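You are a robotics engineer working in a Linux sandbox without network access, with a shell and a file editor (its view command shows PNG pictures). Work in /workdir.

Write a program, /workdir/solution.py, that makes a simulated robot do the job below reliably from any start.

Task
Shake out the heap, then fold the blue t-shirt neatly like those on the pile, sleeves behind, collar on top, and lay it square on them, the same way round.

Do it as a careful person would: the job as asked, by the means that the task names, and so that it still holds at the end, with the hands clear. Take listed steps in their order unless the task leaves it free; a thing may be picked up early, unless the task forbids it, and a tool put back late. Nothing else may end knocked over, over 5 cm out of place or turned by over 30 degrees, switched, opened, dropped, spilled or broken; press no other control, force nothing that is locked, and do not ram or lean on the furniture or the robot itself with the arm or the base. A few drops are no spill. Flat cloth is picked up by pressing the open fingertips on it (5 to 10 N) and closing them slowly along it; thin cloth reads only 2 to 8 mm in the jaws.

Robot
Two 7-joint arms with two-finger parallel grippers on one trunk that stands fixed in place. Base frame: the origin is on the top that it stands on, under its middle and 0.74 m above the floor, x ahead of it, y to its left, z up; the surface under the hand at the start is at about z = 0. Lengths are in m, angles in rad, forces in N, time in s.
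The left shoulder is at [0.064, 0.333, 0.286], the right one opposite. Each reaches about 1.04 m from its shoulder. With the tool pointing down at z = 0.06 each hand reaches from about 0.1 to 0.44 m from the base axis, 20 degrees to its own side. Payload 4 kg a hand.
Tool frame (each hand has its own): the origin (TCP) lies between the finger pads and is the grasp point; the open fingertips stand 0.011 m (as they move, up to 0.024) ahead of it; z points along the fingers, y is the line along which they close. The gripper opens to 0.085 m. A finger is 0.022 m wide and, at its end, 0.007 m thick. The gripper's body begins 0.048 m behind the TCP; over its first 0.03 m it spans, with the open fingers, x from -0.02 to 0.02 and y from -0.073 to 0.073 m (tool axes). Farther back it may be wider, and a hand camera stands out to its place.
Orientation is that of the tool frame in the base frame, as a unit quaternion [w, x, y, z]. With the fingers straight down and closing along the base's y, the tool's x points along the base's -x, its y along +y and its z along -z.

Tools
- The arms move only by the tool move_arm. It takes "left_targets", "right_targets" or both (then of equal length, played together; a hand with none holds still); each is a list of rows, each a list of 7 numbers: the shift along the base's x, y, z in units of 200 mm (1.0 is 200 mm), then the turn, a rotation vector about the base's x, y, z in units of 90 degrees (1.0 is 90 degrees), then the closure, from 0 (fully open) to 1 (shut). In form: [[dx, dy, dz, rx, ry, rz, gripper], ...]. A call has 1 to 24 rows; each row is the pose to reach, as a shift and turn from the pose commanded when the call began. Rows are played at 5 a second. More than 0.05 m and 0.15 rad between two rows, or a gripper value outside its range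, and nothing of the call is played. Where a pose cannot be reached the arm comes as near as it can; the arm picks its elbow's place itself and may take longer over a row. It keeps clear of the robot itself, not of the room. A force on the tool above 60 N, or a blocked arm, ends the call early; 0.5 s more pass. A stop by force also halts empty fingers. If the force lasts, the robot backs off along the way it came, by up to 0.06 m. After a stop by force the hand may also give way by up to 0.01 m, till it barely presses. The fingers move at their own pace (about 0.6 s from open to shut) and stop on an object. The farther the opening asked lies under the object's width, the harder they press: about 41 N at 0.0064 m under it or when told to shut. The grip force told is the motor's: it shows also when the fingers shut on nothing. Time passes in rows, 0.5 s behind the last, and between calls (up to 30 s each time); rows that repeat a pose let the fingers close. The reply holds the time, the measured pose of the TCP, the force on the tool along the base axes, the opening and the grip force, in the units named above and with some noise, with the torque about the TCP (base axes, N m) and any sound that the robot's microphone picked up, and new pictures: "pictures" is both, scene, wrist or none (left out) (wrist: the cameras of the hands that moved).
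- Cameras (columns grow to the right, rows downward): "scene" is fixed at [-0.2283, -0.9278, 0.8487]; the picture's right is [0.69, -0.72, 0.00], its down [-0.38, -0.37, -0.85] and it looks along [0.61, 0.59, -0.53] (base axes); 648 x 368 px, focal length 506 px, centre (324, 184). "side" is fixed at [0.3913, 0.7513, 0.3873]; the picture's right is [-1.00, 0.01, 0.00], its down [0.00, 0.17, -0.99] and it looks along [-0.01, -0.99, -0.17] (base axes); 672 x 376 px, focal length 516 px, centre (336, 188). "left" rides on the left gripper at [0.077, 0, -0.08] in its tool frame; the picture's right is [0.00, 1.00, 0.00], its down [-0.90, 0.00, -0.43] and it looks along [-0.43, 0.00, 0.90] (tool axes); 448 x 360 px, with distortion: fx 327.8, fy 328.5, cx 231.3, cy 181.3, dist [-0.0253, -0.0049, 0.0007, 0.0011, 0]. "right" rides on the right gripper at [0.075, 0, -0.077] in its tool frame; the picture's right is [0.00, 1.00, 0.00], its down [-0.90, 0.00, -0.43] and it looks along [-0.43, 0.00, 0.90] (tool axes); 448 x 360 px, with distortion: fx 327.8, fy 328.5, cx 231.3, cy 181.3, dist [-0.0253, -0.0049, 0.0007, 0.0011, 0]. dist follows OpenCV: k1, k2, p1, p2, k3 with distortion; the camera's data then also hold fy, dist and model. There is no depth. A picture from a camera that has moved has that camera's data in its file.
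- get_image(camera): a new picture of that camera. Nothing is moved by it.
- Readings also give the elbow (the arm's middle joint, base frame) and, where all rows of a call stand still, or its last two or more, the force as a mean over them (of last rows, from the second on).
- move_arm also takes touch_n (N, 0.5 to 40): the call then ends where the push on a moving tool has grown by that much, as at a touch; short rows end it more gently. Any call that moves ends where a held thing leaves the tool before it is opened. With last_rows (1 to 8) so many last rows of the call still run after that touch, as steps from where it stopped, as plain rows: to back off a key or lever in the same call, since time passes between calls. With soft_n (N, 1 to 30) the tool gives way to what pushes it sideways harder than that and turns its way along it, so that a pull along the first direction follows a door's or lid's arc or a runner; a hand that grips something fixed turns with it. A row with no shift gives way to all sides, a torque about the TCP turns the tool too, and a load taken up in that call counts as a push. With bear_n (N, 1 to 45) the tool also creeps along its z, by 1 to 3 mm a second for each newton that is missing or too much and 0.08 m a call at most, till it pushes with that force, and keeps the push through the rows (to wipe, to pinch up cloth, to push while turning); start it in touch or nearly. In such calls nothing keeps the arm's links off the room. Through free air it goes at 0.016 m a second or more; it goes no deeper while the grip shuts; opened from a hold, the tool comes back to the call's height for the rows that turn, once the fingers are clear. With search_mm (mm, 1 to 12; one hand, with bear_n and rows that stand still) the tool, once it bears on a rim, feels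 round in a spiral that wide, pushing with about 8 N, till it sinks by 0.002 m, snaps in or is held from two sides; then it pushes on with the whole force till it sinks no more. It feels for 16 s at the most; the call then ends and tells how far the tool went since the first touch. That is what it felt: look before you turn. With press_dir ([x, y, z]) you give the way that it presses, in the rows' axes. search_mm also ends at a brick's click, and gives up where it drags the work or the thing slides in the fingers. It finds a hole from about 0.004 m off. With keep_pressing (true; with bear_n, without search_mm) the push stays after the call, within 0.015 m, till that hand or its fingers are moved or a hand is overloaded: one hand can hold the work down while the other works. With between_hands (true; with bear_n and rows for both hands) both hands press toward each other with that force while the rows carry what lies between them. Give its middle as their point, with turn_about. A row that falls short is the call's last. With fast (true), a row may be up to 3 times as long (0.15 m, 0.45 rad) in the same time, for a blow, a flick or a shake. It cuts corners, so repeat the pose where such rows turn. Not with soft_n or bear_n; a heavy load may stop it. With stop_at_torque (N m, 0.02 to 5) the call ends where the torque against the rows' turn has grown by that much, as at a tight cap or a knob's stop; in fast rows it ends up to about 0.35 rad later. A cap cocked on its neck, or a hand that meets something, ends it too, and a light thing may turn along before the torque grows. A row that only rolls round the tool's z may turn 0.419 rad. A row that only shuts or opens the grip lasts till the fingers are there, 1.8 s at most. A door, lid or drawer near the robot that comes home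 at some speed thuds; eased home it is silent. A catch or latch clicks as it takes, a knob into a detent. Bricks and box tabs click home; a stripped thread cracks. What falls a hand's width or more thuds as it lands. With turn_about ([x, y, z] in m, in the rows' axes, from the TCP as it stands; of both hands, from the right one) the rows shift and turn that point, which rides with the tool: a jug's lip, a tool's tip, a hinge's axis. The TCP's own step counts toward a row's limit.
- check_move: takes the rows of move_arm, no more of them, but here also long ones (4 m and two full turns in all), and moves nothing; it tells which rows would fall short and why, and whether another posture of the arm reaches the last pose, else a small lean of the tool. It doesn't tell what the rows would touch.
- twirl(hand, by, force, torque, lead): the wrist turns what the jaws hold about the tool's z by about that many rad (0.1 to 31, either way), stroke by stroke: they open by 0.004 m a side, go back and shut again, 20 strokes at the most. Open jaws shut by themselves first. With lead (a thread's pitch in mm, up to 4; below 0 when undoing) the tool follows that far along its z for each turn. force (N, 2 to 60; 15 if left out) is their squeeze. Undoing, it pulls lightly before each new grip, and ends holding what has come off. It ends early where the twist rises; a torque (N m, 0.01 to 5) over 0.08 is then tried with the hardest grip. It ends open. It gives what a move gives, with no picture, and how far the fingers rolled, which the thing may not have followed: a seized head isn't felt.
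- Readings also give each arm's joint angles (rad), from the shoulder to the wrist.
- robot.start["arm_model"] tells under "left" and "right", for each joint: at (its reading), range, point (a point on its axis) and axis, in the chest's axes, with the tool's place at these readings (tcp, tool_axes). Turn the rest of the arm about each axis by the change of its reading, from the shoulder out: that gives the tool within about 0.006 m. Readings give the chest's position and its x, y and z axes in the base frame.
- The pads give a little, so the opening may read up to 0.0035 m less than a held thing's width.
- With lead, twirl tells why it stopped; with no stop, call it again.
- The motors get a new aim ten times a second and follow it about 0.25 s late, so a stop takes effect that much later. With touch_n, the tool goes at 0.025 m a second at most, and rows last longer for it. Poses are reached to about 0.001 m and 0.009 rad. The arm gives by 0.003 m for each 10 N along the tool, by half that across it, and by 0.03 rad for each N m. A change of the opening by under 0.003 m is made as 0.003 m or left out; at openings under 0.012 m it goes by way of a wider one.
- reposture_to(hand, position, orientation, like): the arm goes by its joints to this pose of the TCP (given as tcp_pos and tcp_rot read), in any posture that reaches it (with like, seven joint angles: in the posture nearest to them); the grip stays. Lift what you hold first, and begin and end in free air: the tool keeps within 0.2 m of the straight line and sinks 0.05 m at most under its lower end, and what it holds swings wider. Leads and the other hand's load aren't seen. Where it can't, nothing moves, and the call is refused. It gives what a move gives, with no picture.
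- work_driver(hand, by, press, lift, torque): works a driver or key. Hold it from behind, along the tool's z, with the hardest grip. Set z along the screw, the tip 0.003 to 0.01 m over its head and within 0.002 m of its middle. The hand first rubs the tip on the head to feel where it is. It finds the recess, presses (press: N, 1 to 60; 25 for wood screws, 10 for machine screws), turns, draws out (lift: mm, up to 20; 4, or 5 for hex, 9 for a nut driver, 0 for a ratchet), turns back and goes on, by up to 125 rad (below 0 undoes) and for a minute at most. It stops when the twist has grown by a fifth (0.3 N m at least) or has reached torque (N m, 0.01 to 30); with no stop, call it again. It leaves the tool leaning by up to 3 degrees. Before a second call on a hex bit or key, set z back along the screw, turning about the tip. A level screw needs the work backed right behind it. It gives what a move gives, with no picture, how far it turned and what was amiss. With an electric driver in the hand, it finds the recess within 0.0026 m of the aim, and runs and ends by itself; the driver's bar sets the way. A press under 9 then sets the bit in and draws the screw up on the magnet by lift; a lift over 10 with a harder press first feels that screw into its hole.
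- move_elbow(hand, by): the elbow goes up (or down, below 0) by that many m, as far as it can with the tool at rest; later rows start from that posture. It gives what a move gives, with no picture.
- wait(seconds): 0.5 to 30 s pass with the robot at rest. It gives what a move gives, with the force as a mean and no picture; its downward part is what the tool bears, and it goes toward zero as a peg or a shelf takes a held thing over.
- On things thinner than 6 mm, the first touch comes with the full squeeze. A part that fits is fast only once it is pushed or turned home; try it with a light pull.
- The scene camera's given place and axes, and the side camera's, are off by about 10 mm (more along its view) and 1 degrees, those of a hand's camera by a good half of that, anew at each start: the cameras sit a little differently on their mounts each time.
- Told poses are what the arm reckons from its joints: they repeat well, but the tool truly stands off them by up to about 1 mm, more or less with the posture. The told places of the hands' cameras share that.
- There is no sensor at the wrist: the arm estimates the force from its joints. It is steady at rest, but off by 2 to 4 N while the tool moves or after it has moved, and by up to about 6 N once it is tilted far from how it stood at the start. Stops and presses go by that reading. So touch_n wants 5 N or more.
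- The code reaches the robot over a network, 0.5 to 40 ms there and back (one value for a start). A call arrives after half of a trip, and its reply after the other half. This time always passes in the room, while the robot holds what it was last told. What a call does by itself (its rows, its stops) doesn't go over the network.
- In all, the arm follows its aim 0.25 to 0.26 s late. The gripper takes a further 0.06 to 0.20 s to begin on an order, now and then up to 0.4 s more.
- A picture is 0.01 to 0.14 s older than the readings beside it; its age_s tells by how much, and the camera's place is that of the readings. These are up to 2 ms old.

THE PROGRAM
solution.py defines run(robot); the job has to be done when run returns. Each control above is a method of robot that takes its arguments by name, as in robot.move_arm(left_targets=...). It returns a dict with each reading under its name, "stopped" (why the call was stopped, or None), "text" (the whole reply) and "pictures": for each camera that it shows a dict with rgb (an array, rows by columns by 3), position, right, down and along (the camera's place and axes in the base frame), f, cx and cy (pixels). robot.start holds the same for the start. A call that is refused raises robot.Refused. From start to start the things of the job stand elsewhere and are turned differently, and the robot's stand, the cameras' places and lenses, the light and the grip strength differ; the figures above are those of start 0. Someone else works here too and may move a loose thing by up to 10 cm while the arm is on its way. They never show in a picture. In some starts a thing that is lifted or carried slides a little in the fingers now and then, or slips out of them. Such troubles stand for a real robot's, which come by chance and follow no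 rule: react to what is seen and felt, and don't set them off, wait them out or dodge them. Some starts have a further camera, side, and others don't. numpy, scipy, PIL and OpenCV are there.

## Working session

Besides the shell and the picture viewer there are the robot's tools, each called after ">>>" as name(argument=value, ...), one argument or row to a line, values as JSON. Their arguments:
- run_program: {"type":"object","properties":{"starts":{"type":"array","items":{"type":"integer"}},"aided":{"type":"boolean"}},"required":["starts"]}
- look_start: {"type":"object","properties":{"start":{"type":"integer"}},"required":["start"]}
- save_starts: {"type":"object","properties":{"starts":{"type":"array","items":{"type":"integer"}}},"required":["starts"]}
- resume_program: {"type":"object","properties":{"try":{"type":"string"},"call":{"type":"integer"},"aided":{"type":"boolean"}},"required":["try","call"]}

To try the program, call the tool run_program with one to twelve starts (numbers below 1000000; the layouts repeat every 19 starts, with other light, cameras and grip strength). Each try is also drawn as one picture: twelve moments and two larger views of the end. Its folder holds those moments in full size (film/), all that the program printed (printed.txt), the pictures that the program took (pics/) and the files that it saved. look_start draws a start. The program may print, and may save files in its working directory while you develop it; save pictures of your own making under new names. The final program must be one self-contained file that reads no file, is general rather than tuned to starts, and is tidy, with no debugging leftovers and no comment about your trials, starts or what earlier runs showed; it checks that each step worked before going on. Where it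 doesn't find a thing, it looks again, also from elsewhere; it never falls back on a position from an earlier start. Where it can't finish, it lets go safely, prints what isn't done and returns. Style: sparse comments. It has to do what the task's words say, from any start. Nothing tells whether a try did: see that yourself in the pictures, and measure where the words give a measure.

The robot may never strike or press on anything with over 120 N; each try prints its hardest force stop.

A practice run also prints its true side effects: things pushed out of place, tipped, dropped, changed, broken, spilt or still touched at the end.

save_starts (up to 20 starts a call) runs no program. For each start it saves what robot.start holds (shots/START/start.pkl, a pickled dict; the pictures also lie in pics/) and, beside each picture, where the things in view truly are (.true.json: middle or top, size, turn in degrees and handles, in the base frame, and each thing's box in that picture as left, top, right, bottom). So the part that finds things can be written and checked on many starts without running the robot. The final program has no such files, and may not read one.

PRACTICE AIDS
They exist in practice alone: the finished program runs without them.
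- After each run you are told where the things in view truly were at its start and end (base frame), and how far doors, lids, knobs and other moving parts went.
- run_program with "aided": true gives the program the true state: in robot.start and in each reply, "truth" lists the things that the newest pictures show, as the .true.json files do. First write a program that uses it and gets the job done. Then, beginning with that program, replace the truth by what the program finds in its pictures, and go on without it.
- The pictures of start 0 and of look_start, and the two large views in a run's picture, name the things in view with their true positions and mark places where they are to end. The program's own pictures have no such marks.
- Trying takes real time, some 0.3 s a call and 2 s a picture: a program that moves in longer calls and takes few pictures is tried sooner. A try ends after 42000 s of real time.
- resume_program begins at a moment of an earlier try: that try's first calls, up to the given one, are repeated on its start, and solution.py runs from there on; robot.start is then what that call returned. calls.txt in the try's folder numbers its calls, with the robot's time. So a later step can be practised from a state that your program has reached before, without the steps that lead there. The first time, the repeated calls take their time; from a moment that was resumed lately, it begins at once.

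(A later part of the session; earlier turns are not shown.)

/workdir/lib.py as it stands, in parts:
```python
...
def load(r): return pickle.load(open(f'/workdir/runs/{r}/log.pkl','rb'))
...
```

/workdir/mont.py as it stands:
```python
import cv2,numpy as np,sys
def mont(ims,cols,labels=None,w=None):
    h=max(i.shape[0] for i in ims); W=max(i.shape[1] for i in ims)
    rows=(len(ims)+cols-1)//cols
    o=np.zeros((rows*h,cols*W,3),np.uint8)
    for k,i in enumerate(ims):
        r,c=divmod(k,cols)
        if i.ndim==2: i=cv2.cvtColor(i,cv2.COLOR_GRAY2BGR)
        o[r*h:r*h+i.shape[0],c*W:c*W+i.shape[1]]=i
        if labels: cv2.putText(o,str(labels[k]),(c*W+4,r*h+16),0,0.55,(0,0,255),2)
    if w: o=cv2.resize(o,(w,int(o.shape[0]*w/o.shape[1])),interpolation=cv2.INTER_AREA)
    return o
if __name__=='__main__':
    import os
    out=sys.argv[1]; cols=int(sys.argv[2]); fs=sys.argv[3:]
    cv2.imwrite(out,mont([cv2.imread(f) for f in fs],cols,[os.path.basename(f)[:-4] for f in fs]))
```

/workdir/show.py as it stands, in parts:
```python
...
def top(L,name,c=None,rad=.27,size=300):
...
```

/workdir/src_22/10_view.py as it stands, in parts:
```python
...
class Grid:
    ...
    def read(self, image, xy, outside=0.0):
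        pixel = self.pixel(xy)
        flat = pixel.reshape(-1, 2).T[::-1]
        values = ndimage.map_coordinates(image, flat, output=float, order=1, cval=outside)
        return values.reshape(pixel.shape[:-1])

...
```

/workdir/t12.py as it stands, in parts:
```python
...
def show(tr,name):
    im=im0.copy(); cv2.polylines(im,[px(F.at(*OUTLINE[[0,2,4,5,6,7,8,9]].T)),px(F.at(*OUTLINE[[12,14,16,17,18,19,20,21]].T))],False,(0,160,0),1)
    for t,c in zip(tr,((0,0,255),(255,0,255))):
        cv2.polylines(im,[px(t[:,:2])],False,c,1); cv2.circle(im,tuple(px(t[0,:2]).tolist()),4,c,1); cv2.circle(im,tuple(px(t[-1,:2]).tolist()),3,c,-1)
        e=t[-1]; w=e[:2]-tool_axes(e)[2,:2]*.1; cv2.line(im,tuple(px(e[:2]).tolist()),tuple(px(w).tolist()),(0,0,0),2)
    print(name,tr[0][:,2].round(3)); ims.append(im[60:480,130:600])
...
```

View /workdir/v/a.png

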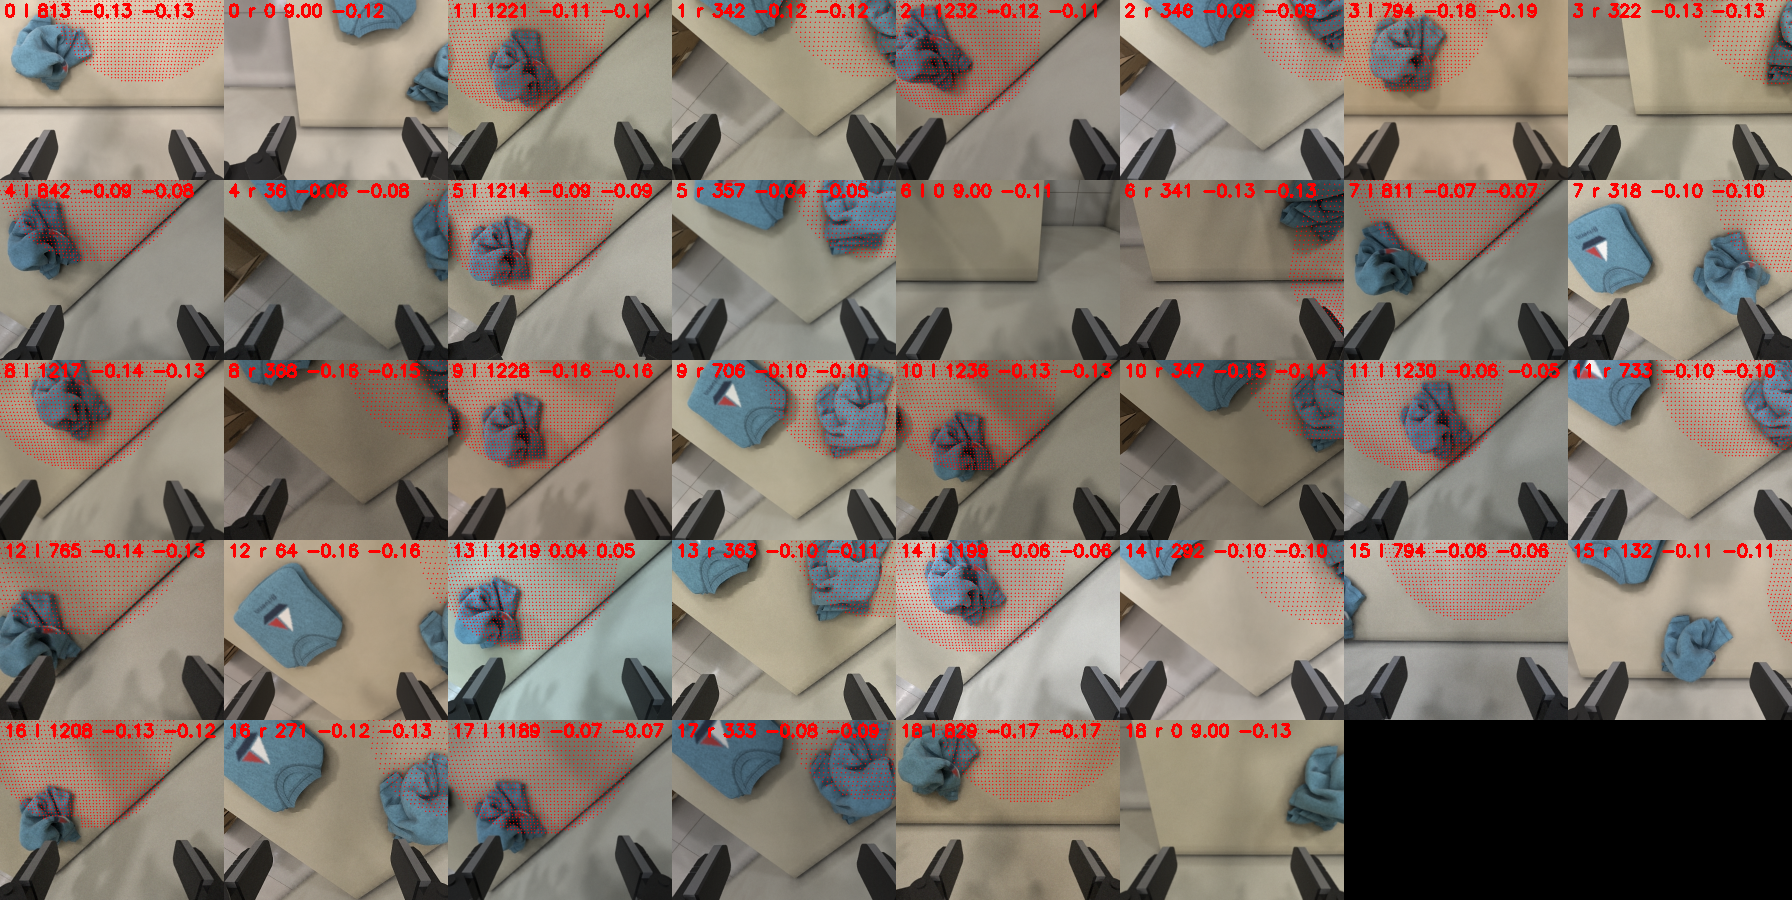

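```bash
cd /workdir && grep -n "FAULTS" runs/022_start609/log.txt | head; awk '/FAULTS/{f=1} f' runs/022_start609/log.txt | cut -c1-230 | head -90
```

```text
106:FAULTS []
FAULTS []
LOOK end [[0.382, -0.231, 0.056], [0.412, -0.265, 0.046], [0.391, -0.264, 0.048], [0.372, -0.26, 0.066]] [0.417, -0.219, 0.042] 0.28 0.081 [[0.376, -0.414, 0.064], [0.485, -0.264, 0.05], [0.341, -0.181, 0.044], [0.248, -0.326, 0.0
ACTION back
PLAN cpu 0.0 0 ('right',) strain 0.1 cost 0.3
#95 t=174.7 move_arm r24 5.6s/16 | l [0.035 0.103 0.433] F[1 0 1] w0.0000 q[2.  0.  0.3 1.5 0.  1.9 0. ] | r [ 0.392 -0.26   0.186] F[-1 -1  0] w0.0469 q[ 0.9  0.3  0.8  2.  -0.2  0.9 -1.7] 
#96 t=176.3 move_arm r3 1.6s/5 | l [0.035 0.103 0.433] F[1 0 1] w0.0000 q[2.  0.  0.3 1.5 0.  1.9 0. ] | r [ 0.394 -0.252  0.169] F[-1 -1  0] w0.0391 q[ 0.9  0.3  0.9  2.1 -0.3  0.9 -2. ] 
MOVED False
#99 t=177.7 move_arm r3 1.4s/26 | r [ 0.395 -0.253  0.072] F[0 0 7] w0.0394 q[ 0.7  0.5  0.7  2.2 -0.6  0.6 -1.8] 
#100 t=178.9 move_arm r1 1.2s/62 | r [ 0.396 -0.252  0.073] F[1 1 5] w0.0044 q[ 0.7  0.5  0.7  2.2 -0.6  0.6 -1.8] 
#101 t=181.3 move_arm r9 2.4s/82 | r [ 0.394 -0.252  0.441] F[-1 -1 -1] w0.0037 q[ 1.   0.1  0.9  1.4 -0.1  1.7 -2.3] 
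ACTION down
PLAN cpu 0.1 0 ('right',) strain 0.1 cost 0.5
#104 t=182.2 move_arm r1 0.9s/24 | r [ 0.394 -0.252  0.441] F[-1  0 -1] w0.0037 q[ 1.   0.1  0.9  1.4 -0.1  1.7 -2.3] 
#105 t=187.2 move_arm r22 5.0s/144 | l [0.035 0.103 0.433] F[1 0 0] w0.0000 q[2.  0.  0.3 1.5 0.  1.9 0. ] | r [0.21  0.172 0.444] F[ 0 -2 -2] w0.0037 q[ 1.3  0.6  0.3  0.7 -0.2  1.9 -0.4] 
#106 t=188.6 reposture r0 1.4s/32 | r [0.21  0.172 0.444] F[ 0  0 -1] w0.0037 q[ 1.2  0.6 -0.   0.7 -0.1  1.9 -0.4] 
#107 t=189.4 move_arm r1 0.8s/16 | l [0.035 0.103 0.433] F[1 0 1] w0.0000 q[2.  0.  0.3 1.5 0.  1.9 0. ] | r [0.188 0.187 0.444] F[-1 -1 -1] w0.0037 q[ 1.3  0.6 -0.   0.6 -0.1  1.9 -0.3] 
#108 t=192.4 move_arm r12 3.0s/88 | r [ 0.341 -0.081  0.043] F[ 0  0 -1] w0.0037 q[ 0.7  0.6 -0.   2.1  0.   0.5  0.2] 
#109 t=193.7 move_arm r3 1.3s/28 | r [ 0.342 -0.081  0.044] F[-1  0 -1] w0.0405 q[ 0.7  0.6 -0.   2.1  0.   0.5  0.2] 
#110 t=194.8 move_arm r3 1.1s/17 | r [ 0.341 -0.081  0.153] F[ 0 -1  0] w0.0405 q[ 0.7  0.4  0.   2.  -0.   0.8  0.3] 
#111 t=197.4 move_arm r6 2.6s/8 | l [0.035 0.104 0.433] F[1 0 1] w0.0000 q[2.  0.  0.3 1.5 0.  1.9 0. ] | r [0.25  0.029 0.349] F[-1  0 -1] w0.0853 q[ 0.9  0.  -0.1  1.8  0.   1.1 -0.1] 
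#113 t=201.2 move_arm r16 3.8s/11 | l [0.035 0.103 0.433] F[1 0 0] w0.0000 q[2.  0.  0.3 1.5 0.  1.9 0. ] | r [0.297 0.053 0.29 ] F[ 0 -1  0] w0.0853 q[ 0.7  0.5 -0.3  1.3 -0.1  1.5  2.2] 
SEEN cpu 0.3 [0.295 0.036] area 0.0337 [-0.    -0.005 -0.007 -0.004 -0.001 -0.   ]
LOOK down [[0.283, 0.109, 0.002], [0.259, 0.198, 0.002], [0.244, 0.023, 0.001], [0.283, 0.037, 0.001]] [0.323, -0.124, 0.003] 0.3 0.059 [[0.369, -0.068, 0.007], [0.262, 0.208, 0.005], [0.197, 0.028, 0.016], [0.323, -0.124, 0.003]]
FIT OPEN_OUTLINE None 0.00
FIT HEM_OUTLINE [0.356 0.074] -150.6 0.45
ACTION s1_2
HANG [ 0.32  -0.107  0.262  0.191] 0.42 0.27
PLAN cpu 5.3 6 ('right', 'left') strain 6.7 cost 5.8
#115 t=211.4 move_arm r11 10.2s/28 | l [0.262 0.19  0.141] F[-1  0  1] w0.0405 q[ 1.3  0.2  0.7  2.4 -0.1  0.7  1. ] | r [ 0.319 -0.106  0.141] F[-1 -1  0] w0.0405 q[ 0.8  0.3  0.1  2.1 -0.   0.7  1.1] 
MOVED False
#118 t=214.0 move_arm r4 2.6s/38 | l [0.262 0.19  0.024] F[0 2 6] w0.0408 q[ 0.9  0.6  0.3  2.5 -0.6  0.2  1.4] | r [ 0.322 -0.105  0.026] F[ 1 -1 12] w0.0323 q[ 0.7  0.6  0.   2.2 -0.1  0.3  1.1] 
#119 t=215.2 move_arm r1 1.2s/34 | l [0.263 0.189 0.026] F[ 1 -1 11] w0.0068 q[ 0.9  0.5  0.3  2.5 -0.6  0.2  1.4] | r [ 0.321 -0.105  0.027] F[ 1 -2 11] w0.0109 q[ 0.7  0.6  0.   2.2 -0.1  0.3  1.1] 
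#120 t=219.2 move_arm r17 4.0s/97 | l [ 0.421 -0.127  0.444] F[-1  0  0] w0.0061 q[ 1.1  0.7  0.5  0.5 -0.3  1.9  2.2] | r [ 0.126 -0.179  0.444] F[0 0 0] w0.0037 q[ 0.8 -0.3 -0.2  1.7 -0.1  1.8 -0.8] 
#121 t=222.1 move_arm r2 2.9s/62 touch_n | l [ 0.475 -0.117  0.443] F[-4  0  0] w0.0061 q[ 1.   0.7  0.5  0.5 -0.3  1.8  2.3] | r [ 0.07  -0.189  0.444] F[ 3 -1  0] w0.0027 q[ 0.8 -0.4 -0.3  1.7 -0.1  1.9 -0.9] 
#122 t=224.0 move_arm r5 1.9s/38 fast | l [ 0.476 -0.117  0.443] F[-4  1  0] w0.0061 q[ 1.   0.7  0.5  0.5 -0.3  1.8  2.2] | r [ 0.07  -0.189  0.444] F[ 3  0 -2] w0.0027 q[ 0.8 -0.4 -0.3  1.7 -0.1  1.9 -0.9] 
#123 t=226.6 move_arm r10 2.6s/49 | l [0.434 0.105 0.138] F[-2  1  1] w0.0061 q[ 1.2  0.5  0.7  1.9 -0.   0.7  2.2] | r [0.034 0.041 0.14 ] F[2 1 0] w0.0027 q[ 1.1  0.6 -0.5  1.8  0.1  1.  -1.5] 
#124 t=228.7 reposture r0 2.1s/38 | l [0.434 0.105 0.138] F[-3  0  0] w0.0061 q[0.9 0.5 0.1 1.9 0.4 0.7 1.9] 
#125 t=230.6 reposture r0 1.9s/38 | l [0.434 0.104 0.138] F[-4  1 -1] w0.0061 q[ 0.5  0.5 -0.3  1.9  0.7  0.9  1.6] 
#126 t=232.4 move_arm r4 1.8s/53 | l [0.416 0.185 0.032] F[-4 -2  2] w0.0048 q[0.9 0.8 0.  2.1 1.  0.7 0.9] | r [0.016 0.128 0.037] F[ 4 -1  1] w0.0027 q[ 1.4  0.8 -0.4  1.7  0.2  0.8 -1.6] 
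#127 t=233.8 move_arm r3 1.4s/33 | l [0.417 0.184 0.042] F[-4 -3  0] w0.0360 q[ 0.8  0.7 -0.   2.1  1.   0.7  0.9] | r [0.014 0.128 0.04 ] F[0 0 0] w0.0347 q[ 1.4  0.8 -0.4  1.7  0.2  0.8 -1.6] 
#128 t=235.1 move_arm r3 1.3s/10 | l [0.419 0.183 0.111] F[0 2 0] w0.0354 q[ 0.9  0.7 -0.   1.9  0.8  1.1  1. ] | r [0.013 0.127 0.117] F[ 0  0 -1] w0.0347 q[ 1.4  0.6 -0.4  1.7  0.2  0.9 -1.7] 
#129 t=241.0 move_arm r24 5.9s/14 | l [0.075 0.161 0.276] F[1 0 0] w0.0000 q[ 1.1 -0.  -0.4  2.  -0.   1.5  0.2] | r [ 0.527 -0.181  0.419] F[-1  0  0] w0.0847 q[ 0.3  0.2  0.   1.3 -0.1  1.4 -0.1] 
#130 t=244.1 move_arm r12 3.1s/7 | l [0.035 0.104 0.432] F[0 0 0] w0.0000 q[ 1.2  0.  -0.5  1.5  0.   1.9 -0. ] | r [0.299 0.062 0.451] F[-1  0  0] w0.0847 q[ 0.9  0.3 -0.3  1.   0.1  1.7 -0.6] 
#132 t=247.9 move_arm r16 3.8s/10 | l [0.035 0.104 0.432] F[1 0 0] w0.0000 q[ 1.2  0.  -0.5  1.5  0.   1.9 -0. ] | r [0.263 0.015 0.451] F[-1  0  0] w0.0847 q[ 0.5  0.3 -0.5  1.1 -0.2  1.8  1.6] 
SEEN cpu 0.9 [0.247 0.089] area 0.0791 [-0.    -0.005 -0.007 -0.005 -0.001 -0.   ]
LOOK s1_2 [[0.387, 0.05, 0.006], [0.436, 0.19, 0.029], [0.229, 0.066, 0.001], [0.1, -0.06, 0.008]] [0.08, 0.175, 0.004] 0.67 0.039 [[0.413, 0.001, 0.002], [0.436, 0.199, 0.03], [0.093, 0.197, 0.007], [0.108, -0.069, 0.006]]
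FIT OPEN_OUTLINE None 0.00
FIT HEM_OUTLINE [0.217 0.197] -90.6 0.69
ACTION s1_3
HANG [ 0.408  0.022  0.106 -0.048] 0.3140064515457703 0.34
PLAN cpu 0.7 0 ('right', 'left') strain 0.3 cost 3.2
#134 t=253.8 move_arm r14 5.9s/17 | l [ 0.113 -0.048  0.14 ] F[1 0 0] w0.0405 q[ 1.1  0.4 -0.1  2.  -0.3  0.8 -1.2] | r [0.408 0.022 0.141] F[-1  0  0] w0.0394 q[ 0.5  0.7 -0.5  1.6  0.3  1.   2.3] 
MOVED False
#137 t=255.5 move_arm r4 1.7s/14 | l [ 0.113 -0.048  0.026] F[-2  2 11] w0.0408 q[ 1.   0.7 -0.2  2.  -0.4  0.5 -1. ] | r [0.409 0.023 0.024] F[-1  0  7] w0.0401 q[ 0.5  0.8 -0.4  1.7  0.5  0.7  2.2] 
#138 t=256.7 move_arm r1 1.2s/40 | l [ 0.113 -0.047  0.028] F[-2  4 12] w0.0041 q[ 1.   0.7 -0.2  2.  -0.4  0.5 -1. ] | r [0.409 0.025 0.026] F[-1  1  6] w0.0031 q[ 0.5  0.8 -0.4  1.7  0.5  0.7  2.2] 
#139 t=260.9 move_arm r18 4.2s/140 | l [0.352 0.07  0.392] F[0 0 0] w0.0037 q[ 0.8  0.2 -0.   1.3  0.1  1.6  1. ] | r [ 0.292 -0.235  0.393] F[-1  0 -1] w0.0031 q[ 0.1 -0.1 -0.2  1.7 -0.   1.6  1. ] 
#140 t=262.8 move_arm r7 1.9s/50 | l [ 0.484 -0.034  0.434] F[-1  1  1] w0.0037 q[ 0.7  0.7 -0.2  0.5  0.2  1.9  1.9] | r [ 0.215 -0.189  0.435] F[ 0  0 -1] w0.0031 q[ 0.  -0.3 -0.4  1.6 -0.1  1.8  0. ] 
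#141 t=265.1 move_arm r5 2.3s/64 fast | l [ 0.484 -0.034  0.434] F[-2  0  1] w0.0037 q[ 0.7  0.7 -0.2  0.5  0.2  1.9  1.9] | r [ 0.215 -0.189  0.434] F[-2 -1 -1] w0.0031 q[ 0.1 -0.3 -0.4  1.6 -0.1  1.8  0. ] 
#142 t=268.2 move_arm r8 3.1s/99 | l [0.365 0.167 0.21 ] F[0 2 0] w0.0037 q[ 0.6  0.3 -0.1  1.9  0.3  1.   1.7] | r [0.098 0.016 0.212] F[ 0  0 -1] w0.0031 q[ 0.7  0.4 -0.9  1.9  0.2  1.1 -1.2] 
#143 t=269.5 move_arm r3 1.3s/51 | l [0.326 0.231 0.128] F[ 0 -1  1] w0.0037 q[ 0.7  0.3 -0.1  2.3  0.6  0.7  1.4] | r [0.059 0.083 0.13 ] F[0 0 0] w0.0031 q[ 1.   0.6 -0.7  1.8  0.4  0.9 -1.4] 
#144 t=270.6 move_arm r3 1.1s/46 | l [0.288 0.293 0.033] F[ 0 -1  1] w0.0037 q[1.  0.7 0.3 2.5 0.9 0.4 1. ] | r [0.02  0.148 0.037] F[1 0 0] w0.0031 q[ 1.3  0.9 -0.6  1.7  0.6  0.8 -1.6] 
#145 t=272.7 move_arm r3 2.1s/53 | l [0.288 0.294 0.043] F[0 1 1] w0.0347 q[1.  0.6 0.3 2.5 0.8 0.4 1. ] | r [0.02  0.149 0.037] F[ 0  0 -1] w0.0354 q[ 1.3  0.9 -0.6  1.7  0.6  0.8 -1.6] 
#146 t=273.7 move_arm r2 1.0s/21 | l [0.287 0.295 0.114] F[1 0 0] w0.0347 q[0.9 0.4 0.2 2.5 0.7 0.7 1.2] | r [0.02  0.149 0.118] F[-1  1  1] w0.0354 q[ 1.2  0.7 -0.7  1.6  0.5  1.  -1.5] 
#147 t=276.0 move_arm r8 2.3s/38 | l [0.208 0.198 0.276] F[-2 -1  1] w0.0197 q[ 1.1 -0.1 -0.   2.1  0.3  1.3  0.9] | r [0.065 0.17  0.119] F[-1  0 -1] w0.0354 q[ 1.3  0.8 -0.5  1.5  0.5  1.1 -1.6] 
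#148 t=278.1 reposture r0 2.1s/35 | r [0.064 0.17  0.119] F[ 0  0 -1] w0.0354 q[ 1.6  0.7  0.   1.5  0.1  1.  -1.3] 
#149 t=283.7 move_arm r24 5.6s/85 | l [0.288 0.241 0.126] F[1 0 1] w0.0343 q[1.1 0.4 0.1 2.3 0.6 0.8 1.1] | r [0.348 0.068 0.346] F[-1 -1  0] w0.0748 q[ 0.8  0.4 -0.3  1.3  0.1  1.4 -0.7] 
#150 t=286.2 move_arm r10 2.5s/36 | l [0.035 0.104 0.433] F[1 0 1] w0.0000 q[ 1.4  0.  -0.3  1.5  0.   1.9  0. ] | r [0.297 0.114 0.451] F[ 0 -1 -1] w0.0836 q[ 1.   0.4 -0.3  0.8  0.2  1.8 -0.7] 
#152 t=290.0 move_arm r16 3.8s/47 | l [0.036 0.104 0.433] F[1 0 0] w0.0000 q[ 1.4  0.  -0.3  1.5  0.   1.9  0. ] | r [0.262 0.067 0.45 ] F[-1  0  1] w0.0836 q[ 0.5  0.4 -0.7  1.  -0.   1.8  1.4] 
SEEN cpu 0.6 [0.22  0.104] area 0.1047 [-0.    -0.005 -0.007 -0.005 -0.001 -0.   ]
LOOK s1_3 [[0.024, 0.142, 0.002], [0.064, -0.011, 0.004], [0.322, -0.1, 0.008], [0.28, 0.327, 0.015]] [0.4, 0.125, 0.008] 0.88 0.025 [[0.386, 0.038, 0.001], [0.275, 0.328, 0.004], [0.007, 0.173, 0.002], [0.313, -0.108, 0.007]]
FIT OPEN_OUTLINE [0.021 0.125] -7.2 0.57
FIT HEM_OUTLINE [0.365 0.214] -145.8 0.55
ACTION s1_4
HANG [ 0.316 -0.084  0.06  -0.006] 0.27161913235043567 0.34
RAISE best_plan Blocked('the hands cannot follow the way that the cloth must go')
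RAISE hang Blocked('the hands cannot follow the way that the cloth must go')
ACTION down_2
#156 t=297.2 move_arm r3 7.2s/14 | l [0.036 0.104 0.433] F[1 0 0] w0.0000 q[ 1.4  0.  -0.3  1.5  0.   1.9  0. ] | r [0.162 0.137 0.451] F[0 0 0] w0.0836 q[ 1.   0.5 -0.7  0.9  0.2  1.8  1.1] 
#158 t=301.1 move_arm r16 3.9s/53 | l [0.036 0.104 0.433] F[1 0 0] w0.0000 q[ 1.4  0.  -0.3  1.5  0.   1.9  0. ] | r [0.278 0.139 0.451] F[-1  0 -1] w0.0836 q[ 1.1  0.5 -0.2  0.8  0.2  1.8 -0.7] 
SEEN cpu 0.4 [0.221 0.105] area 0.1043 [-0.    -0.005 -0.007 -0.005 -0.001 -0.   ]
LOOK s1_3 [[0.024, 0.142, 0.002], [0.064, -0.011, 0.004], [0.322, -0.1, 0.008], [0.28, 0.327, 0.015]] [0.4, 0.125, 0.008] 0.88 0.025 [[0.386, 0.038, 0.001], [0.275, 0.328, 0.004], [0.007, 0.173, 0.002], [0.313, -0.108, 0.007]]
FIT OPEN_OUTLINE [0.039 0.027] 25.4 0.55
FIT HEM_OUTLINE [0.365 0.215] -145.2 0.51
ACTION s1_5
HANG [ 0.318 -0.086  0.072 -0.008] 0.2620697580112788 0.34
RAISE best_plan Blocked('the hands cannot follow the way that the cloth must go')
RAISE hang Blocked('the hands cannot follow the way that the cloth must go')
ACTION down_3
#162 t=309.5 move_arm r1 8.4s/10 | l [0.036 0.104 0.433] F[1 0 0] w0.0000 q[ 1.4  0.  -0.3  1.5  0.   1.9  0. ] | r [0.279 0.138 0.451] F[0 0 0] w0.0836 q[ 1.1  0.5 -0.2  0.8  0.2  1.8 -0.7] 
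#164 t=313.4 move_arm r16 3.9s/57 | l [0.036 0.104 0.433] F[1 0 0] w0.0000 q[ 1.4  0.  -0.3  1.5  0.   1.9  0. ] | r [0.242 0.092 0.45 ] F[-1  1  0] w0.0836 q[ 0.6  0.4 -0.7  1.  -0.   1.8  1.4] 
```

```bash
cd /workdir && cat src/20_arms.py
```

```text
# ---------------------------------------------------------------- arms
# A pose is [x, y, z, yaw, pitch, roll, opening]. The place is that of the fingertips, yaw is the
# bearing of the camera's side of the hand, and pitch leans the wrist toward that side.

WIDEST = 0.085
HAND_SPHERES = np.array([
    [0, 0, -0.26, 0.047], [0, 0, -0.21, 0.047], [0, 0, -0.16, 0.047], [0.055, 0, -0.16, 0.033],
    [0, 0, -0.11, 0.042], [0.083, 0, -0.09, 0.028], [-0.05, 0, -0.1, 0.022],
    [0, 0.038, -0.06, 0.026], [0, -0.038, -0.06, 0.026], [0, 0.008, -0.005, 0.014], [0, -0.008, -0.005, 0.014]])
SPREAD = np.array([0, 0, 0, 0, 0, 0, 0, 0.12, -0.12, 0.5, -0.5])
RADII = np.concatenate([[0.06, 0.065, 0.075, 0.065, 0.055, 0.055], HAND_SPHERES[:, 3]])
MARGIN = 0.012
SWAY = 0.02 * (np.arange(len(RADII)) == 2)
JOINT_MARGINS = np.array([0.04, 0.1, 0.1, 0, 0.1, 0.08, 0.28])
SWINGS = np.outer([0, 0.2, -0.2, 0.45, -0.45, 0.75, -0.75], [1, 0, 1, 0, 0, 0, 0])
TOLERABLE, AIRBORNE = 4.0, 0.095
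TILTS = np.vstack([[0, 0], 14 * DEG * unit(np.arange(4) * 90 * DEG), 28 * DEG * unit(np.arange(8) * 45 * DEG)])


def tip_length(opening):
    return 0.024 - 0.013 * (opening / WIDEST) ** 2.6


def tool_axes(pose):
    cy, cp, cr = np.moveaxis(np.cos(pose[..., 3:6]), -1, 0)
    sy, sp, sr = np.moveaxis(np.sin(pose[..., 3:6]), -1, 0)
    return np.stack([cy * cp, sy * cp, -sp,
                     sy * cr - cy * sp * sr, -sy * sp * sr - cy * cr, -cp * sr,
                     -cy * sp * cr - sy * sr, cy * sr - sy * sp * cr, -cp * cr], -1).reshape(cy.shape + (3, 3))


def tool_point(pose):
    return pose[..., :3] - tip_length(pose[..., 6:]) * tool_axes(pose)[..., 2, :]


def make_poses(xy, z, closing, lean=(0.0, 0.0), opening=0.0):
    """Poses whose jaws close along the bearing `closing`, the wrist leaning along the vector `lean`."""
    xy, lean = np.asarray(xy, float), np.asarray(lean, float)
    yaw = np.asarray(closing) + np.pi / 2
    parts = xy[..., 0], xy[..., 1], z, yaw, dot(lean, unit(yaw)), dot(lean, unit(np.asarray(closing))), opening
    return np.stack(np.broadcast_arrays(*parts), -1)


def raised(pose, by, opening=None):
    pose = pose + np.multiply.outer(by, np.eye(7)[2])
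    if opening is not None:
        pose[..., 6] = opening
    return pose


def lowest(path):
    return path[:, 2] < path[:, 2].min() + 0.005


def efforts(path):
    """How many plain rows each step of a path takes."""
    turns = Rotation.from_matrix(tool_axes(path))
    return np.maximum(length(np.diff(tool_point(path), axis=0)) / 0.047, (turns[1:].inv() * turns[:-1]).magnitude() / 0.142)


def subdivide(steps):
    """Moments along a path, counted in its poses, that cut each step into so many parts, rounded up."""
    return np.concatenate([k + np.arange(1, n + 1) / n for k, n in enumerate(np.ceil(steps + 1e-6))])


def blend(clock, count):
    """The weights that give the poses of a path at such moments."""
    return np.maximum(1 - np.abs(np.subtract.outer(clock, np.arange(count))), 0)


def excess(value):
    return (np.maximum(value, 0) / 0.003) ** 2


def soften(strain):
    return 2 * np.sqrt(strain + 1) - 2


class Arm:
    """One arm, reckoned with its elbow up unless the elbow's place is given."""

    def __init__(self, start, hand):
        model, chest, origin = start['arm_model'][hand], np.array(start['chest axes']), start['chest position']
        self.at, self.limits = np.array(model['at']), np.array(model['range'])[:, 1]
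        self.points, self.axes = model['point'] @ chest + origin, direction(model['axis'] @ chest)
        self.tcp, self.tool = model['tcp'] @ chest + origin, model['tool_axes'] @ chest
        self.base, self.sense = self.points[0, :2], np.sign(self.axes[0, 2])
        self.shoulder = np.append(self.base, self.points[1, 2])
        self.upper, self.fore, self.hand = length(np.diff([*self.points[1::2], self.tcp], axis=0))

    def skeleton(self, pose):
        axes = tool_axes(pose)
        tcp = pose[..., :3] - tip_length(pose[..., 6:]) * axes[..., 2, :]
        wrist = tcp - self.hand * axes[..., 2, :]
        span = length(wrist - self.shoulder)[..., None]
        along = (wrist - self.shoulder) / span
        out = np.minimum((span ** 2 + self.upper ** 2 - self.fore ** 2) / (2 * span), self.upper)
        up = direction(np.eye(3)[2] - along * along[..., 2:])
        return axes, tcp, wrist, self.shoulder + out * along + np.sqrt(self.upper ** 2 - out ** 2) * up

    def azimuth(self, pose):
        return bearing(self.skeleton(pose)[2][..., :2] - self.base)

    def body(self, pose, elbow=None):
        """Centres of the spheres that cover the arm, and how far it is beyond its joints' limits."""
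        axes, tcp, wrist, highest = self.skeleton(pose)
        elbow = highest if elbow is None else elbow
        local = HAND_SPHERES[:, :3] + (SPREAD * pose[..., 6:])[..., None] * np.eye(3)[1]
        links = [elbow + k * (self.shoulder - elbow) for k in (0.55, 0.25)] + \
                [elbow + k * (wrist - elbow) for k in (0, 0.33, 0.66, 1)]
        hand = np.broadcast_to(tcp[..., None, :] + local @ axes, (*elbow.shape[:-1], len(HAND_SPHERES), 3))
        centres = np.concatenate([np.stack(links, -2), hand], -2)
        span, azimuth = length(wrist - self.shoulder), bearing(wrist[..., :2] - self.base)
        bend = np.arccos(np.clip(dot(direction(wrist - elbow), axes[..., 2, :]), -1, 1))
        beyond = (0.262 - span, span - (self.upper + self.fore - 0.02), 0.16 - length(wrist[..., :2] - self.base),
                  0.1 * (bend - self.limits[5] + 0.1), 0.1 * (np.abs(azimuth) - self.limits[0] + 0.04),
                  0.1 * (np.abs(pose[..., 3] - azimuth) - self.limits[6] + 0.4))
        return centres, sum(map(excess, beyond))

    def joints(self, pose):
        axes, _, wrist, elbow = self.skeleton(pose)
        azimuth = self.azimuth(pose)
        upper, fore = (np.arctan2(v[:2] @ unit(azimuth), v[2]) for v in (elbow - self.shoulder, wrist - elbow))
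        x, _, z = Rotation.from_euler('ZY', [azimuth, fore]).inv().apply(axes)
        twist = wrap(2 * bearing(z)) / 2
        bend = np.arctan2(z[:2] @ unit(twist), z[2])
        spin = -bearing(-Rotation.from_euler('ZY', [twist, bend]).inv().apply(x))
        spin = pose[3] - azimuth + wrap(spin - pose[3] + azimuth)
        return np.array([self.sense * azimuth, upper, 0, wrap(fore - upper), -self.sense * twist, bend, self.sense * spin])

    def follow(self, joints, poses):
        """Joint angles and elbows along a path, from several postures; the robot takes the least joint motion."""
        angles, elbows = [], []
        for goal, axes in zip(tool_point(poses).repeat(2, 0), tool_axes(poses).repeat(2, 0)):
            turn, shift, pivots, spins = np.tile(np.eye(3), (len(joints), 1, 1)), 0, [], []
            for point, axis, change in zip(self.points, self.axes, (joints - self.at).T):
                pivots.append(turn @ point + shift)
                spins.append(turn @ axis)
                turn = turn @ Rotation.from_rotvec(np.outer(change, axis)).as_matrix()
                shift = pivots[-1] - turn @ point
            tcp = turn @ self.tcp + shift
            jacobian = np.concatenate([np.cross(spins, tcp - pivots), spins], -1).swapaxes(0, 1)
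            miss = np.hstack([goal - tcp, np.cross(self.tool @ turn.swapaxes(1, 2), axes).sum(1) / 2])
            pull = np.linalg.solve(jacobian.swapaxes(1, 2) @ jacobian + 1e-4 * np.eye(6), miss[..., None])
            joints = joints + np.clip(jacobian @ pull, -0.4, 0.4)[..., 0]
            angles.append(joints)
            elbows.append(pivots[3])
        return np.stack(angles[1::2], 1), np.stack(elbows[1::2], 1)

    def untwisted(self, poses):
        return poses - np.eye(7)[3] * 2 * np.pi * np.round(np.mean(poses[..., 3] - self.azimuth(poses)) / (2 * np.pi))

    def polar(self, pose):
        offset, azimuth = pose[:2] - self.base, self.azimuth(pose)
        return np.array([azimuth + wrap(bearing(offset) - azimuth), length(offset), *pose[2:]])

    def cartesian(self, polar):
        return np.concatenate([self.base + polar[..., 1:2] * unit(polar[..., 0]), polar[..., 2:]], -1)


@dataclass
class Plan:
    paths: np.ndarray
    hands: tuple
    strain: float
    cost: float

    def part(self, frames):
        return {hand: self.paths[HANDS.index(hand), frames] for hand in self.hands}


class Planner:
    """Keeps the arms off the wall, the things on the table and each other."""

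    def __init__(self, start):
        self.arms = {hand: Arm(start, hand) for hand in HANDS}
        self.wall = None
        # Upright cylinders [x, y, radius, top]: the arms' columns, then the mast between them.
        self.posts = np.array([[*arm.base, 0.057, 0.34] for arm in self.arms.values()] +
                              [[0, 0, 0.052, 0.06], [0.045, 0, 0.04, 0.11], [-0.025, 0, 0.04, 0.25], [-0.085, 0, 0.055, 1.0]])
        self.rest = {}

    def alone(self, hand, poses, elbows=None):
        centres, strain = self.arms[hand].body(poses, elbows)
        radii = RADII + MARGIN
        strain = strain + excess(centres[..., :2] @ self.wall[0] + radii + SWAY - self.wall[1]).sum(-1)
        strain = strain + excess(RADII[6:-2] + 0.005 - centres[..., 6:-2, 2]).sum(-1)
        x, y, z = np.moveaxis(centres[..., 2:, None, :], -1, 0)
        beside = np.hypot(x - self.posts[:, 0], y - self.posts[:, 1]) - self.posts[:, 2]
        gaps = np.maximum(beside, z - self.posts[:, 3]).min(-1)
        return centres, strain + excess(np.minimum(radii[2:], 0.057) - gaps).sum(-1)

    def together(self, paths, elbows=(None, None)):
        (left, first), (right, second) = map(self.alone, HANDS, paths, elbows)
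        squares = dot(left, left)[..., None] + dot(right, right)[..., None, :] - 2 * left @ np.swapaxes(right, -1, -2)
        gaps = np.sqrt(np.maximum(squares, 0)) - RADII - RADII[:, None]
        return first + second + excess(MARGIN + 0.008 - gaps).sum((-1, -2))

    def rehearse(self, paths, postures):
        """How much worse than planned each pose turns out, for each pair of first postures."""
        troubles, elbows = [], []
        for arm, path, joints in zip(self.arms.values(), paths, postures):
            angles, elbow = arm.follow(joints, path)
            beyond = np.delete(np.abs(angles) - arm.limits + JOINT_MARGINS, 3, -1)
            troubles.append(excess(0.1 * beyond).sum(-1) + excess(length(elbow - arm.skeleton(path)[3]) - 0.12))
            elbows.append(elbow)
        strain = self.together(paths, (elbows[0][:, None], elbows[1])) + troubles[0][:, None] + troubles[1]
        return np.maximum(soften(strain) - soften(self.together(paths)) - 2, 0)

    def relax(self, paths, hands, give=12 * DEG, stiffness=4.0):
        """Turn and lean the hands till they keep clear; where the fingertips press, both stay level."""
        slack = np.zeros(paths.shape)
        for k in map(HANDS.index, hands):
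            slack[k, :, 3:6] = 12 * DEG, give, 12 * DEG
            slack[k, lowest(paths[k]), 3:6] = 8 * DEG, 0.8 * give, 0
        free = np.argwhere(slack.any(1))
        probes = np.zeros((2, len(free) + 1, 1, 7))
        probes[free[:, 0], np.arange(len(free)) + 1, 0, free[:, 1]] = 1e-5
        scale = slack / np.maximum(slack.max(1, keepdims=True), 1e-9)
        mix = blend(np.append(0, subdivide(length(np.diff(paths[..., :3], axis=1)).max(0) / 0.07)), paths.shape[1])

        def cost(flat):
            bends = flat.reshape(slack.shape)
            strains = self.together((mix @ (paths + bends * slack))[:, None] + probes)
            slope = np.zeros(slack.shape)
            slope[free[:, 0], :, free[:, 1]] = (strains[1:] - strains[0]) @ mix / 1e-5
            steps = np.diff(bends * scale, axis=1)
            slope = slope * slack + 2 * bends - 2 * stiffness * scale * np.diff(steps, axis=1, prepend=0, append=0)
            return strains[0].sum() + (bends ** 2).sum() + stiffness * (steps ** 2).sum(), slope.ravel()

        result = optimize.minimize(cost, np.zeros(slack.size), jac=True, method='L-BFGS-B',
                                   options=dict(maxfun=90, ftol=1e-4))
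        paths = paths + result.x.reshape(slack.shape) * slack
        return Plan(paths, tuple(hands), self.together(mix @ paths).max(), result.fun / paths.shape[1])

    def grips(self, hand, track):
        """The two ways round in which a hand can follow a track."""
        flipped = track * [1, 1, 1, 1, -1, -1, 1] + np.eye(7)[3] * np.pi
        return np.array([self.arms[hand].untwisted(poses) for poses in (track, flipped)])

    def sketch(self, tracks, hands=None):
        """Ways to share one or two tracks between the hands, as (rough cost, paths, hands), best first."""
        frames = np.arange(len(tracks[0]))
        tilts = np.zeros((len(TILTS), 1, len(frames), 7))
        tilts[..., 4:6] = TILTS[:, None, None]
        tilts[:, :, lowest(tracks[0]), 5] = 0
        ways = {}
        for hand in hands or HANDS:
            poses = np.concatenate([self.grips(hand, track) for track in tracks])
            price = dot(tilts, tilts) / (12 * DEG) ** 2
            best = (soften(self.alone(hand, poses + tilts)[1]) + price).argmin(0)
            ways[hand] = list(zip(poses, poses + tilts[best, 0, frames], price[best, 0, frames].mean(1)))
        options = []
        for chosen in [hands] if hands else itertools.permutations(HANDS, len(tracks)):
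            lists = [ways[hand][2 * chosen.index(hand):][:2] if hand in chosen else
                     [(np.tile(self.rest[hand], (len(frames), 1)),) * 2 + (0,)] for hand in HANDS]
            options += [(*map(np.array, zip(*pair)), chosen) for pair in itertools.product(*lists)]
        strains = soften(self.together(np.stack([option[1] for option in options], 1))).mean(1)
        return sorted(((strain + prices.sum(), paths, chosen)
                       for strain, (paths, _, prices, chosen) in zip(strains, options)), key=lambda option: option[0])

    def plan(self, tracks, hands=None, tries=3):
        """The best paths along one or two tracks."""
        plans = []
        for _, paths, chosen in self.sketch(tracks, hands)[:tries]:
            plans.append(self.relax(paths, chosen))
            if plans[-1].cost < 0.3:
                break
        return min(plans, key=lambda plan: plan.cost)

    def amend(self, plan, tracks):
        """The same grips, taken through other places."""
        paths = plan.paths.copy()
        for hand, poses in zip(plan.hands, tracks):
            paths[HANDS.index(hand), :, :3] = poses[:, :3]
        return self.relax(paths, plan.hands)

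    def tuck(self, plan, least=8 * DEG):
        """After the pinch both hands lean farther outward by the same angle; that rolls the cloth's sides in."""
        paths = plan.paths.copy()
        outward = np.sign(dot(unit(paths[:, 1, 3]), paths[:, 1, :2] - paths[::-1, 1, :2]))[:, None]
        rolls = outward * (paths[..., 4] - paths[:, 1:2, 4])
        rolls[:, 4:] = np.maximum(rolls[:, 4:], least)
        rolls[:, TOP:] = rolls[:, LAY].max()
        paths[..., 4] = paths[:, 1:2, 4] + outward * rolls
        return self.relax(paths, plan.hands, give=4 * DEG)

    def route(self, starts, ends):
        """A way through free air for both hands, from random trees grown at its two ends."""
        arms, random = list(self.arms.values()), np.random.default_rng(0)
        first, last = (np.array([arm.polar(pose) for arm, pose in zip(arms, pair)]) for pair in (starts, ends))
        allowed = TOLERABLE / 2 + 1.5 * self.together(np.stack([starts, ends], 1)).max()

        def poses(states):
            return np.array([arm.cartesian(states[..., k, :]) for k, arm in enumerate(arms)])

        def far(a, b):
            return length((a - b) * [0.5, 1, 1, 0.2, 0.35, 0.35, 0]).max(-1)

        def free(a, b):
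            return self.together(poses(np.linspace(a, b, 32))).max(0) < allowed

        def extent(way):
            return sum(map(far, way, way[1:]))

        trees, ways = ([[first]], [[last]]), [[first, last]] if free(first, last) else []
        for spread in np.linspace(0.3, 1.3, 50):
            if len(ways) > 25 or ways and min(map(extent, ways)) < (1 + spread) * far(first, last) + 0.1:
                break
            shares = np.clip(random.uniform(-0.5, 1.5, (80, 2, 1)) + random.normal(0, spread / 4, (80, 2, 7)), 0, 1)
            vias = first + shares * (last - first) + spread * random.normal(0, [0.35, 0.08, 0.06, 0.4, 0.2, 0.2, 0], (80, 2, 7))
            vias[..., 2] = np.maximum(vias[..., 2], np.minimum(first, last)[:, 2])
            vias = vias[(self.together(poses(vias)) < TOLERABLE / 4) & (vias[..., 1] > 0.12).all(1)][:40]
            if not len(vias):
                continue
            links = []
            for tree in trees:
                tips = np.array([chain[-1] for chain in tree])
                nearest = far(vias[:, None], tips).argmin(1)
                links.append([tree[k] + [via] if good else None for k, via, good in zip(nearest, vias, free(tips[nearest], vias))])
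                tree.extend(filter(None, links[-1]))
            ways += [out + back[-2::-1] for out, back in zip(*links) if out and back]
        if not ways:
            raise Blocked('no free way')
        way = min(ways, key=extent)
        return poses(np.concatenate([np.linspace(a, b, int(far(a, b) / 0.01) + 2)[1:] for a, b in zip(way, way[1:])]))

    def choose_rests(self, work):
        """Poses in which each hand waits, out of the camera's sight of the work."""
        for hand, arm in self.arms.items():
            toward = bearing(work - arm.base)
            turn, radius, z, pitch = (a.ravel() for a in np.meshgrid(
                np.arange(-70, 71, 10) * DEG, (0.22, 0.27, 0.32), (0.25, 0.33, 0.41), (-0.3, 0, 0.3)))
            xy = arm.base + radius[:, None] * unit(toward + turn)
            poses = np.column_stack([xy, z, toward + turn, pitch, 0 * z, 0 * z])
            centres, strain = self.alone(hand, poses)
            nearness = np.maximum(0.46 - 0.4 * np.minimum(centres[..., 2], 0.5) - length(centres[..., :2] - work), 0).max(-1)
            room = np.maximum((centres[..., :2] @ self.wall[0] + RADII).max(-1) + 0.05 - self.wall[1], 0)
            between = np.maximum(0.42 - length(xy - self.arms[other(hand)].base), 0)
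            self.rest[hand] = poses[np.argmin(strain + 30 * (nearness + room + between) + 2 * np.abs(turn) + np.abs(pitch) - 3 * radius)]


class Body:
    """Drives the robot and keeps the poses that it was last told."""

    def __init__(self, robot):
        self.robot, self.reading = robot, robot.start
        self.planner = Planner(robot.start)
        self.pose, self.pinching = {}, set()
        for hand, arm in self.planner.arms.items():
            yaw = bearing(robot.start[hand + '_tcp_pos'][:2] - arm.base) + arm.sense * self.joints(hand)[6]
            self.pose[hand] = self.measured(hand, yaw, self.width(hand))

    def joints(self, hand):
        return np.array(self.reading[hand + '_joint angles'])

    def width(self, hand):
        return float(np.clip(self.reading[hand + '_grip_width'], 0, WIDEST))

    def measured(self, hand, near_yaw, opening):
        turn = Rotation.from_quat(np.roll(self.reading[hand + '_tcp_rot'], -1))
        tips = self.reading[hand + '_tcp_pos'] + turn.apply([0, 0, tip_length(opening)])
        yaw, pitch, roll = (turn * Rotation.from_euler('x', np.pi)).as_euler('ZYX')
        return np.array([*tips, near_yaw + wrap(yaw - near_yaw), pitch, roll, opening])

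    def play(self, paths, **options):
        """Move hands through poses, together; tell why they stopped, if they did."""
        try:
            self.move(paths, **options)
        except Blocked as reason:
            return str(reason)
        return None

    def move(self, paths, fast=False, smooth=False, patience=2, **options):
        paths = {hand: np.vstack([self.pose[hand], path]) for hand, path in paths.items()}
        steps = np.max([efforts(path) for path in paths.values()], 0) / (3 if fast else 1) + 1e-6
        if smooth:
            total = np.append(0, np.cumsum(steps))
            clock = np.interp(np.linspace(0, total[-1], int(total[-1] * 1.02) + 2)[1:], total, np.arange(len(total)))
        else:
            clock = subdivide(steps * 1.02)
        rows = {hand: blend(clock, len(path)) @ path for hand, path in paths.items()}
        while rows:
            count = self.safe_rows({hand: poses[:24] for hand, poses in rows.items()})
            targets = {hand + '_targets': self.targets(hand, poses[:count]) for hand, poses in rows.items()}
            self.reading = self.robot.move_arm(**targets, **options, **({'fast': True} if fast else {}))
            stopped, short = self.reading['stopped'], 'out of reach' in self.reading['text']
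            for hand, poses in rows.items():
                aim = poses[count - 1]
                self.pose[hand] = self.measured(hand, aim[3], aim[6]) if stopped or short else aim
            if stopped:
                raise Blocked(stopped)
            if short:
                done = np.argmin(sum(length(poses[:count, :4] - self.pose[hand][:4]) for hand, poses in rows.items()))
                self.catch_up({hand: poses[done:] for hand, poses in rows.items()}, patience, **options)
                return
            rows = {hand: poses[count:] for hand, poses in rows.items() if count < len(poses)}

    def catch_up(self, rows, patience, **options):
        """After a pose that fell short, bring the elbows up and go on."""
        if patience:
            for hand, arm in self.planner.arms.items():
                if self.pose[hand][2] > AIRBORNE:
                    self.reposture(hand, arm.joints(self.pose[hand]))
                else:
                    self.reading = self.robot.move_elbow(hand=hand, by=0.2)
            self.move(rows, patience=patience - 1, **options)
        elif max(length(poses[-1, :3] - self.pose[hand][:3]) for hand, poses in rows.items()) > 0.012:
            raise Blocked('a pose is out of reach')

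    def safe_rows(self, rows):
        """The elbows wander as the hands move: set them if need be, and tell how many rows can go after that."""
        count = max(map(len, rows.values()))
        paths = np.array([rows.get(hand, [self.pose[hand]] * count) for hand in HANDS])
        airborne = np.all([poses[:, 2] > AIRBORNE for poses in rows.values()], 0)
        stops = [k for k in range(3, count) if airborne[k - 1]] + [count]
        for attempt in range(3):
            trouble = self.planner.rehearse(paths, [self.joints(hand)[None] for hand in HANDS])[0, 0]
            if attempt == 2 or not trouble[:stops[0]].any() or not self.swing_elbows(paths, stops[0]):
                return max((stop for stop in stops if not trouble[:stop].any()), default=stops[0])

    def swing_elbows(self, paths, stop):
        """Take the postures from which the paths keep clearest, above all till the stop; tell if any changed."""
        postures = []
        for hand, arm in self.planner.arms.items():
            pose = self.pose[hand]
            swung = arm.follow(arm.joints(pose) + SWINGS, np.array([pose] * 3))[0][:, -1]
            postures.append(np.vstack([self.joints(hand), *swung[:len(swung) * (pose[2] > AIRBORNE)]]))
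        trouble = self.planner.rehearse(paths, postures)
        left, right = (np.append(0, 1 + np.abs(SWINGS[:len(joints) - 1, 0])) for joints in postures)
        costs = trouble[..., :stop].sum(-1) + 0.15 * (trouble > 0).sum(-1) + left[:, None] + right
        best = np.unravel_index(costs.argmin(), costs.shape)
        for hand, joints, k in zip(HANDS, postures, best):
            if k:
                self.reposture(hand, joints[k])
        return any(best)

    def reposture(self, hand, joints):
        """Swing an elbow with the hand where it is, in small steps if it holds cloth."""
        pose, now = self.pose[hand], self.joints(hand)
        steps = 1 + int(np.abs(joints - now).max() / 0.6) * (hand in self.pinching)
        quaternion = np.roll(Rotation.from_matrix(tool_axes(pose).T).as_quat(), 1).tolist()
        with contextlib.suppress(self.robot.Refused):
            for like in np.linspace(now, joints, steps + 1)[1:].tolist():
                self.reading = self.robot.reposture_to(hand=hand, position=tool_point(pose).tolist(),
                                                       orientation=quaternion, like=like)
                if self.reading['stopped']:
                    self.pose[hand] = self.measured(hand, pose[3], pose[6])
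                    raise Blocked(self.reading['stopped'])

    def targets(self, hand, poses):
        turns = Rotation.from_matrix(np.swapaxes(tool_axes(poses), 1, 2) @ tool_axes(self.pose[hand]))
        return np.column_stack([(tool_point(poses) - tool_point(self.pose[hand])) / 0.2,
                                turns.as_rotvec() / (np.pi / 2), np.clip(1 - poses[:, 6] / WIDEST, 0, 1)]).tolist()

    def travel(self, goals):
        """Go through free air; a hand with no goal goes to its rest."""
        starts = np.array([self.pose[hand] for hand in HANDS])
        ends = np.array([goals.get(hand, self.planner.rest[hand]) for hand in HANDS])
        self.move(dict(zip(HANDS, self.planner.route(starts, ends))), smooth=True)

    def holds(self, hand):
        return hand in self.pinching and self.pose[hand][6] == 0 and self.width(hand) > 0.0012

    def pinch(self, plan):
        """From above the cloth, press the open fingertips on it and close them along it."""
        paths = plan.part([1, 1, 2])
        for poses in paths.values():
            poses[2, 3:6] = poses[0, 3:6]
            poses[:, 2] += np.array([0.018, 0, 0]) + 0.009 * abs(np.sin(poses[0, 4]))
        self.move({hand: poses[:2] for hand, poses in paths.items()})
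        self.pinching |= set(paths)
        self.move({hand: poses[2] for hand, poses in paths.items()})

    def release(self, ends):
        """Open the fingers, draw back along them and rise; `ends` gives the opened and the risen pose."""
        opening, leaving = {}, {}
        for hand, (opened, risen) in ends.items():
            held = self.pose[hand].copy()
            opened = np.concatenate([opened[:3], held[3:6], opened[6:]])
            held[2] = opened[2] = opened[2] + opened[6] / 2 * abs(np.sin(held[5])) + 0.009 * abs(np.sin(held[4]))
            opening[hand] = np.linspace(held, opened, 3)
            leaving[hand] = [raised(opened - np.append(0.03 * tool_axes(opened)[2], np.zeros(4)), 0.01), risen]
        self.play(opening)
        self.pinching -= set(ends)
        self.play(leaving)
```

```bash
cd /workdir && cat > t53.py <<'EOF'
exec(open('lib.py').read())
import show
def stages(r,out='v/a.png',cols=6,skip=('survey','chk','pile','pile2'),size=300,limit=18):
    L=load(r); names=[]
    for l in L:
        if l['cam']=='right' and l['name'] not in skip and l['name'] not in names: names.append(l['name'])
    ims=[]
    for n in names[:limit]:
        S=[l for l in L if l['name']==n and l['cam']=='right'][:3]
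        ims.append(show.top(S,n,rad=.3,size=size))
    return ims,[r[9:]+' '+n for n in names[:limit]]
if __name__=='__main__':
    I,B=[],[]
    for r in sys.argv[1:]:
        a,b=stages(r); I+=a; B+=b
    cv2.imwrite('v/a.png',mont(I,6,B))
EOF
python3 t53.py 022_start609 022_start614 022_start633
```

```text
(no output)
```

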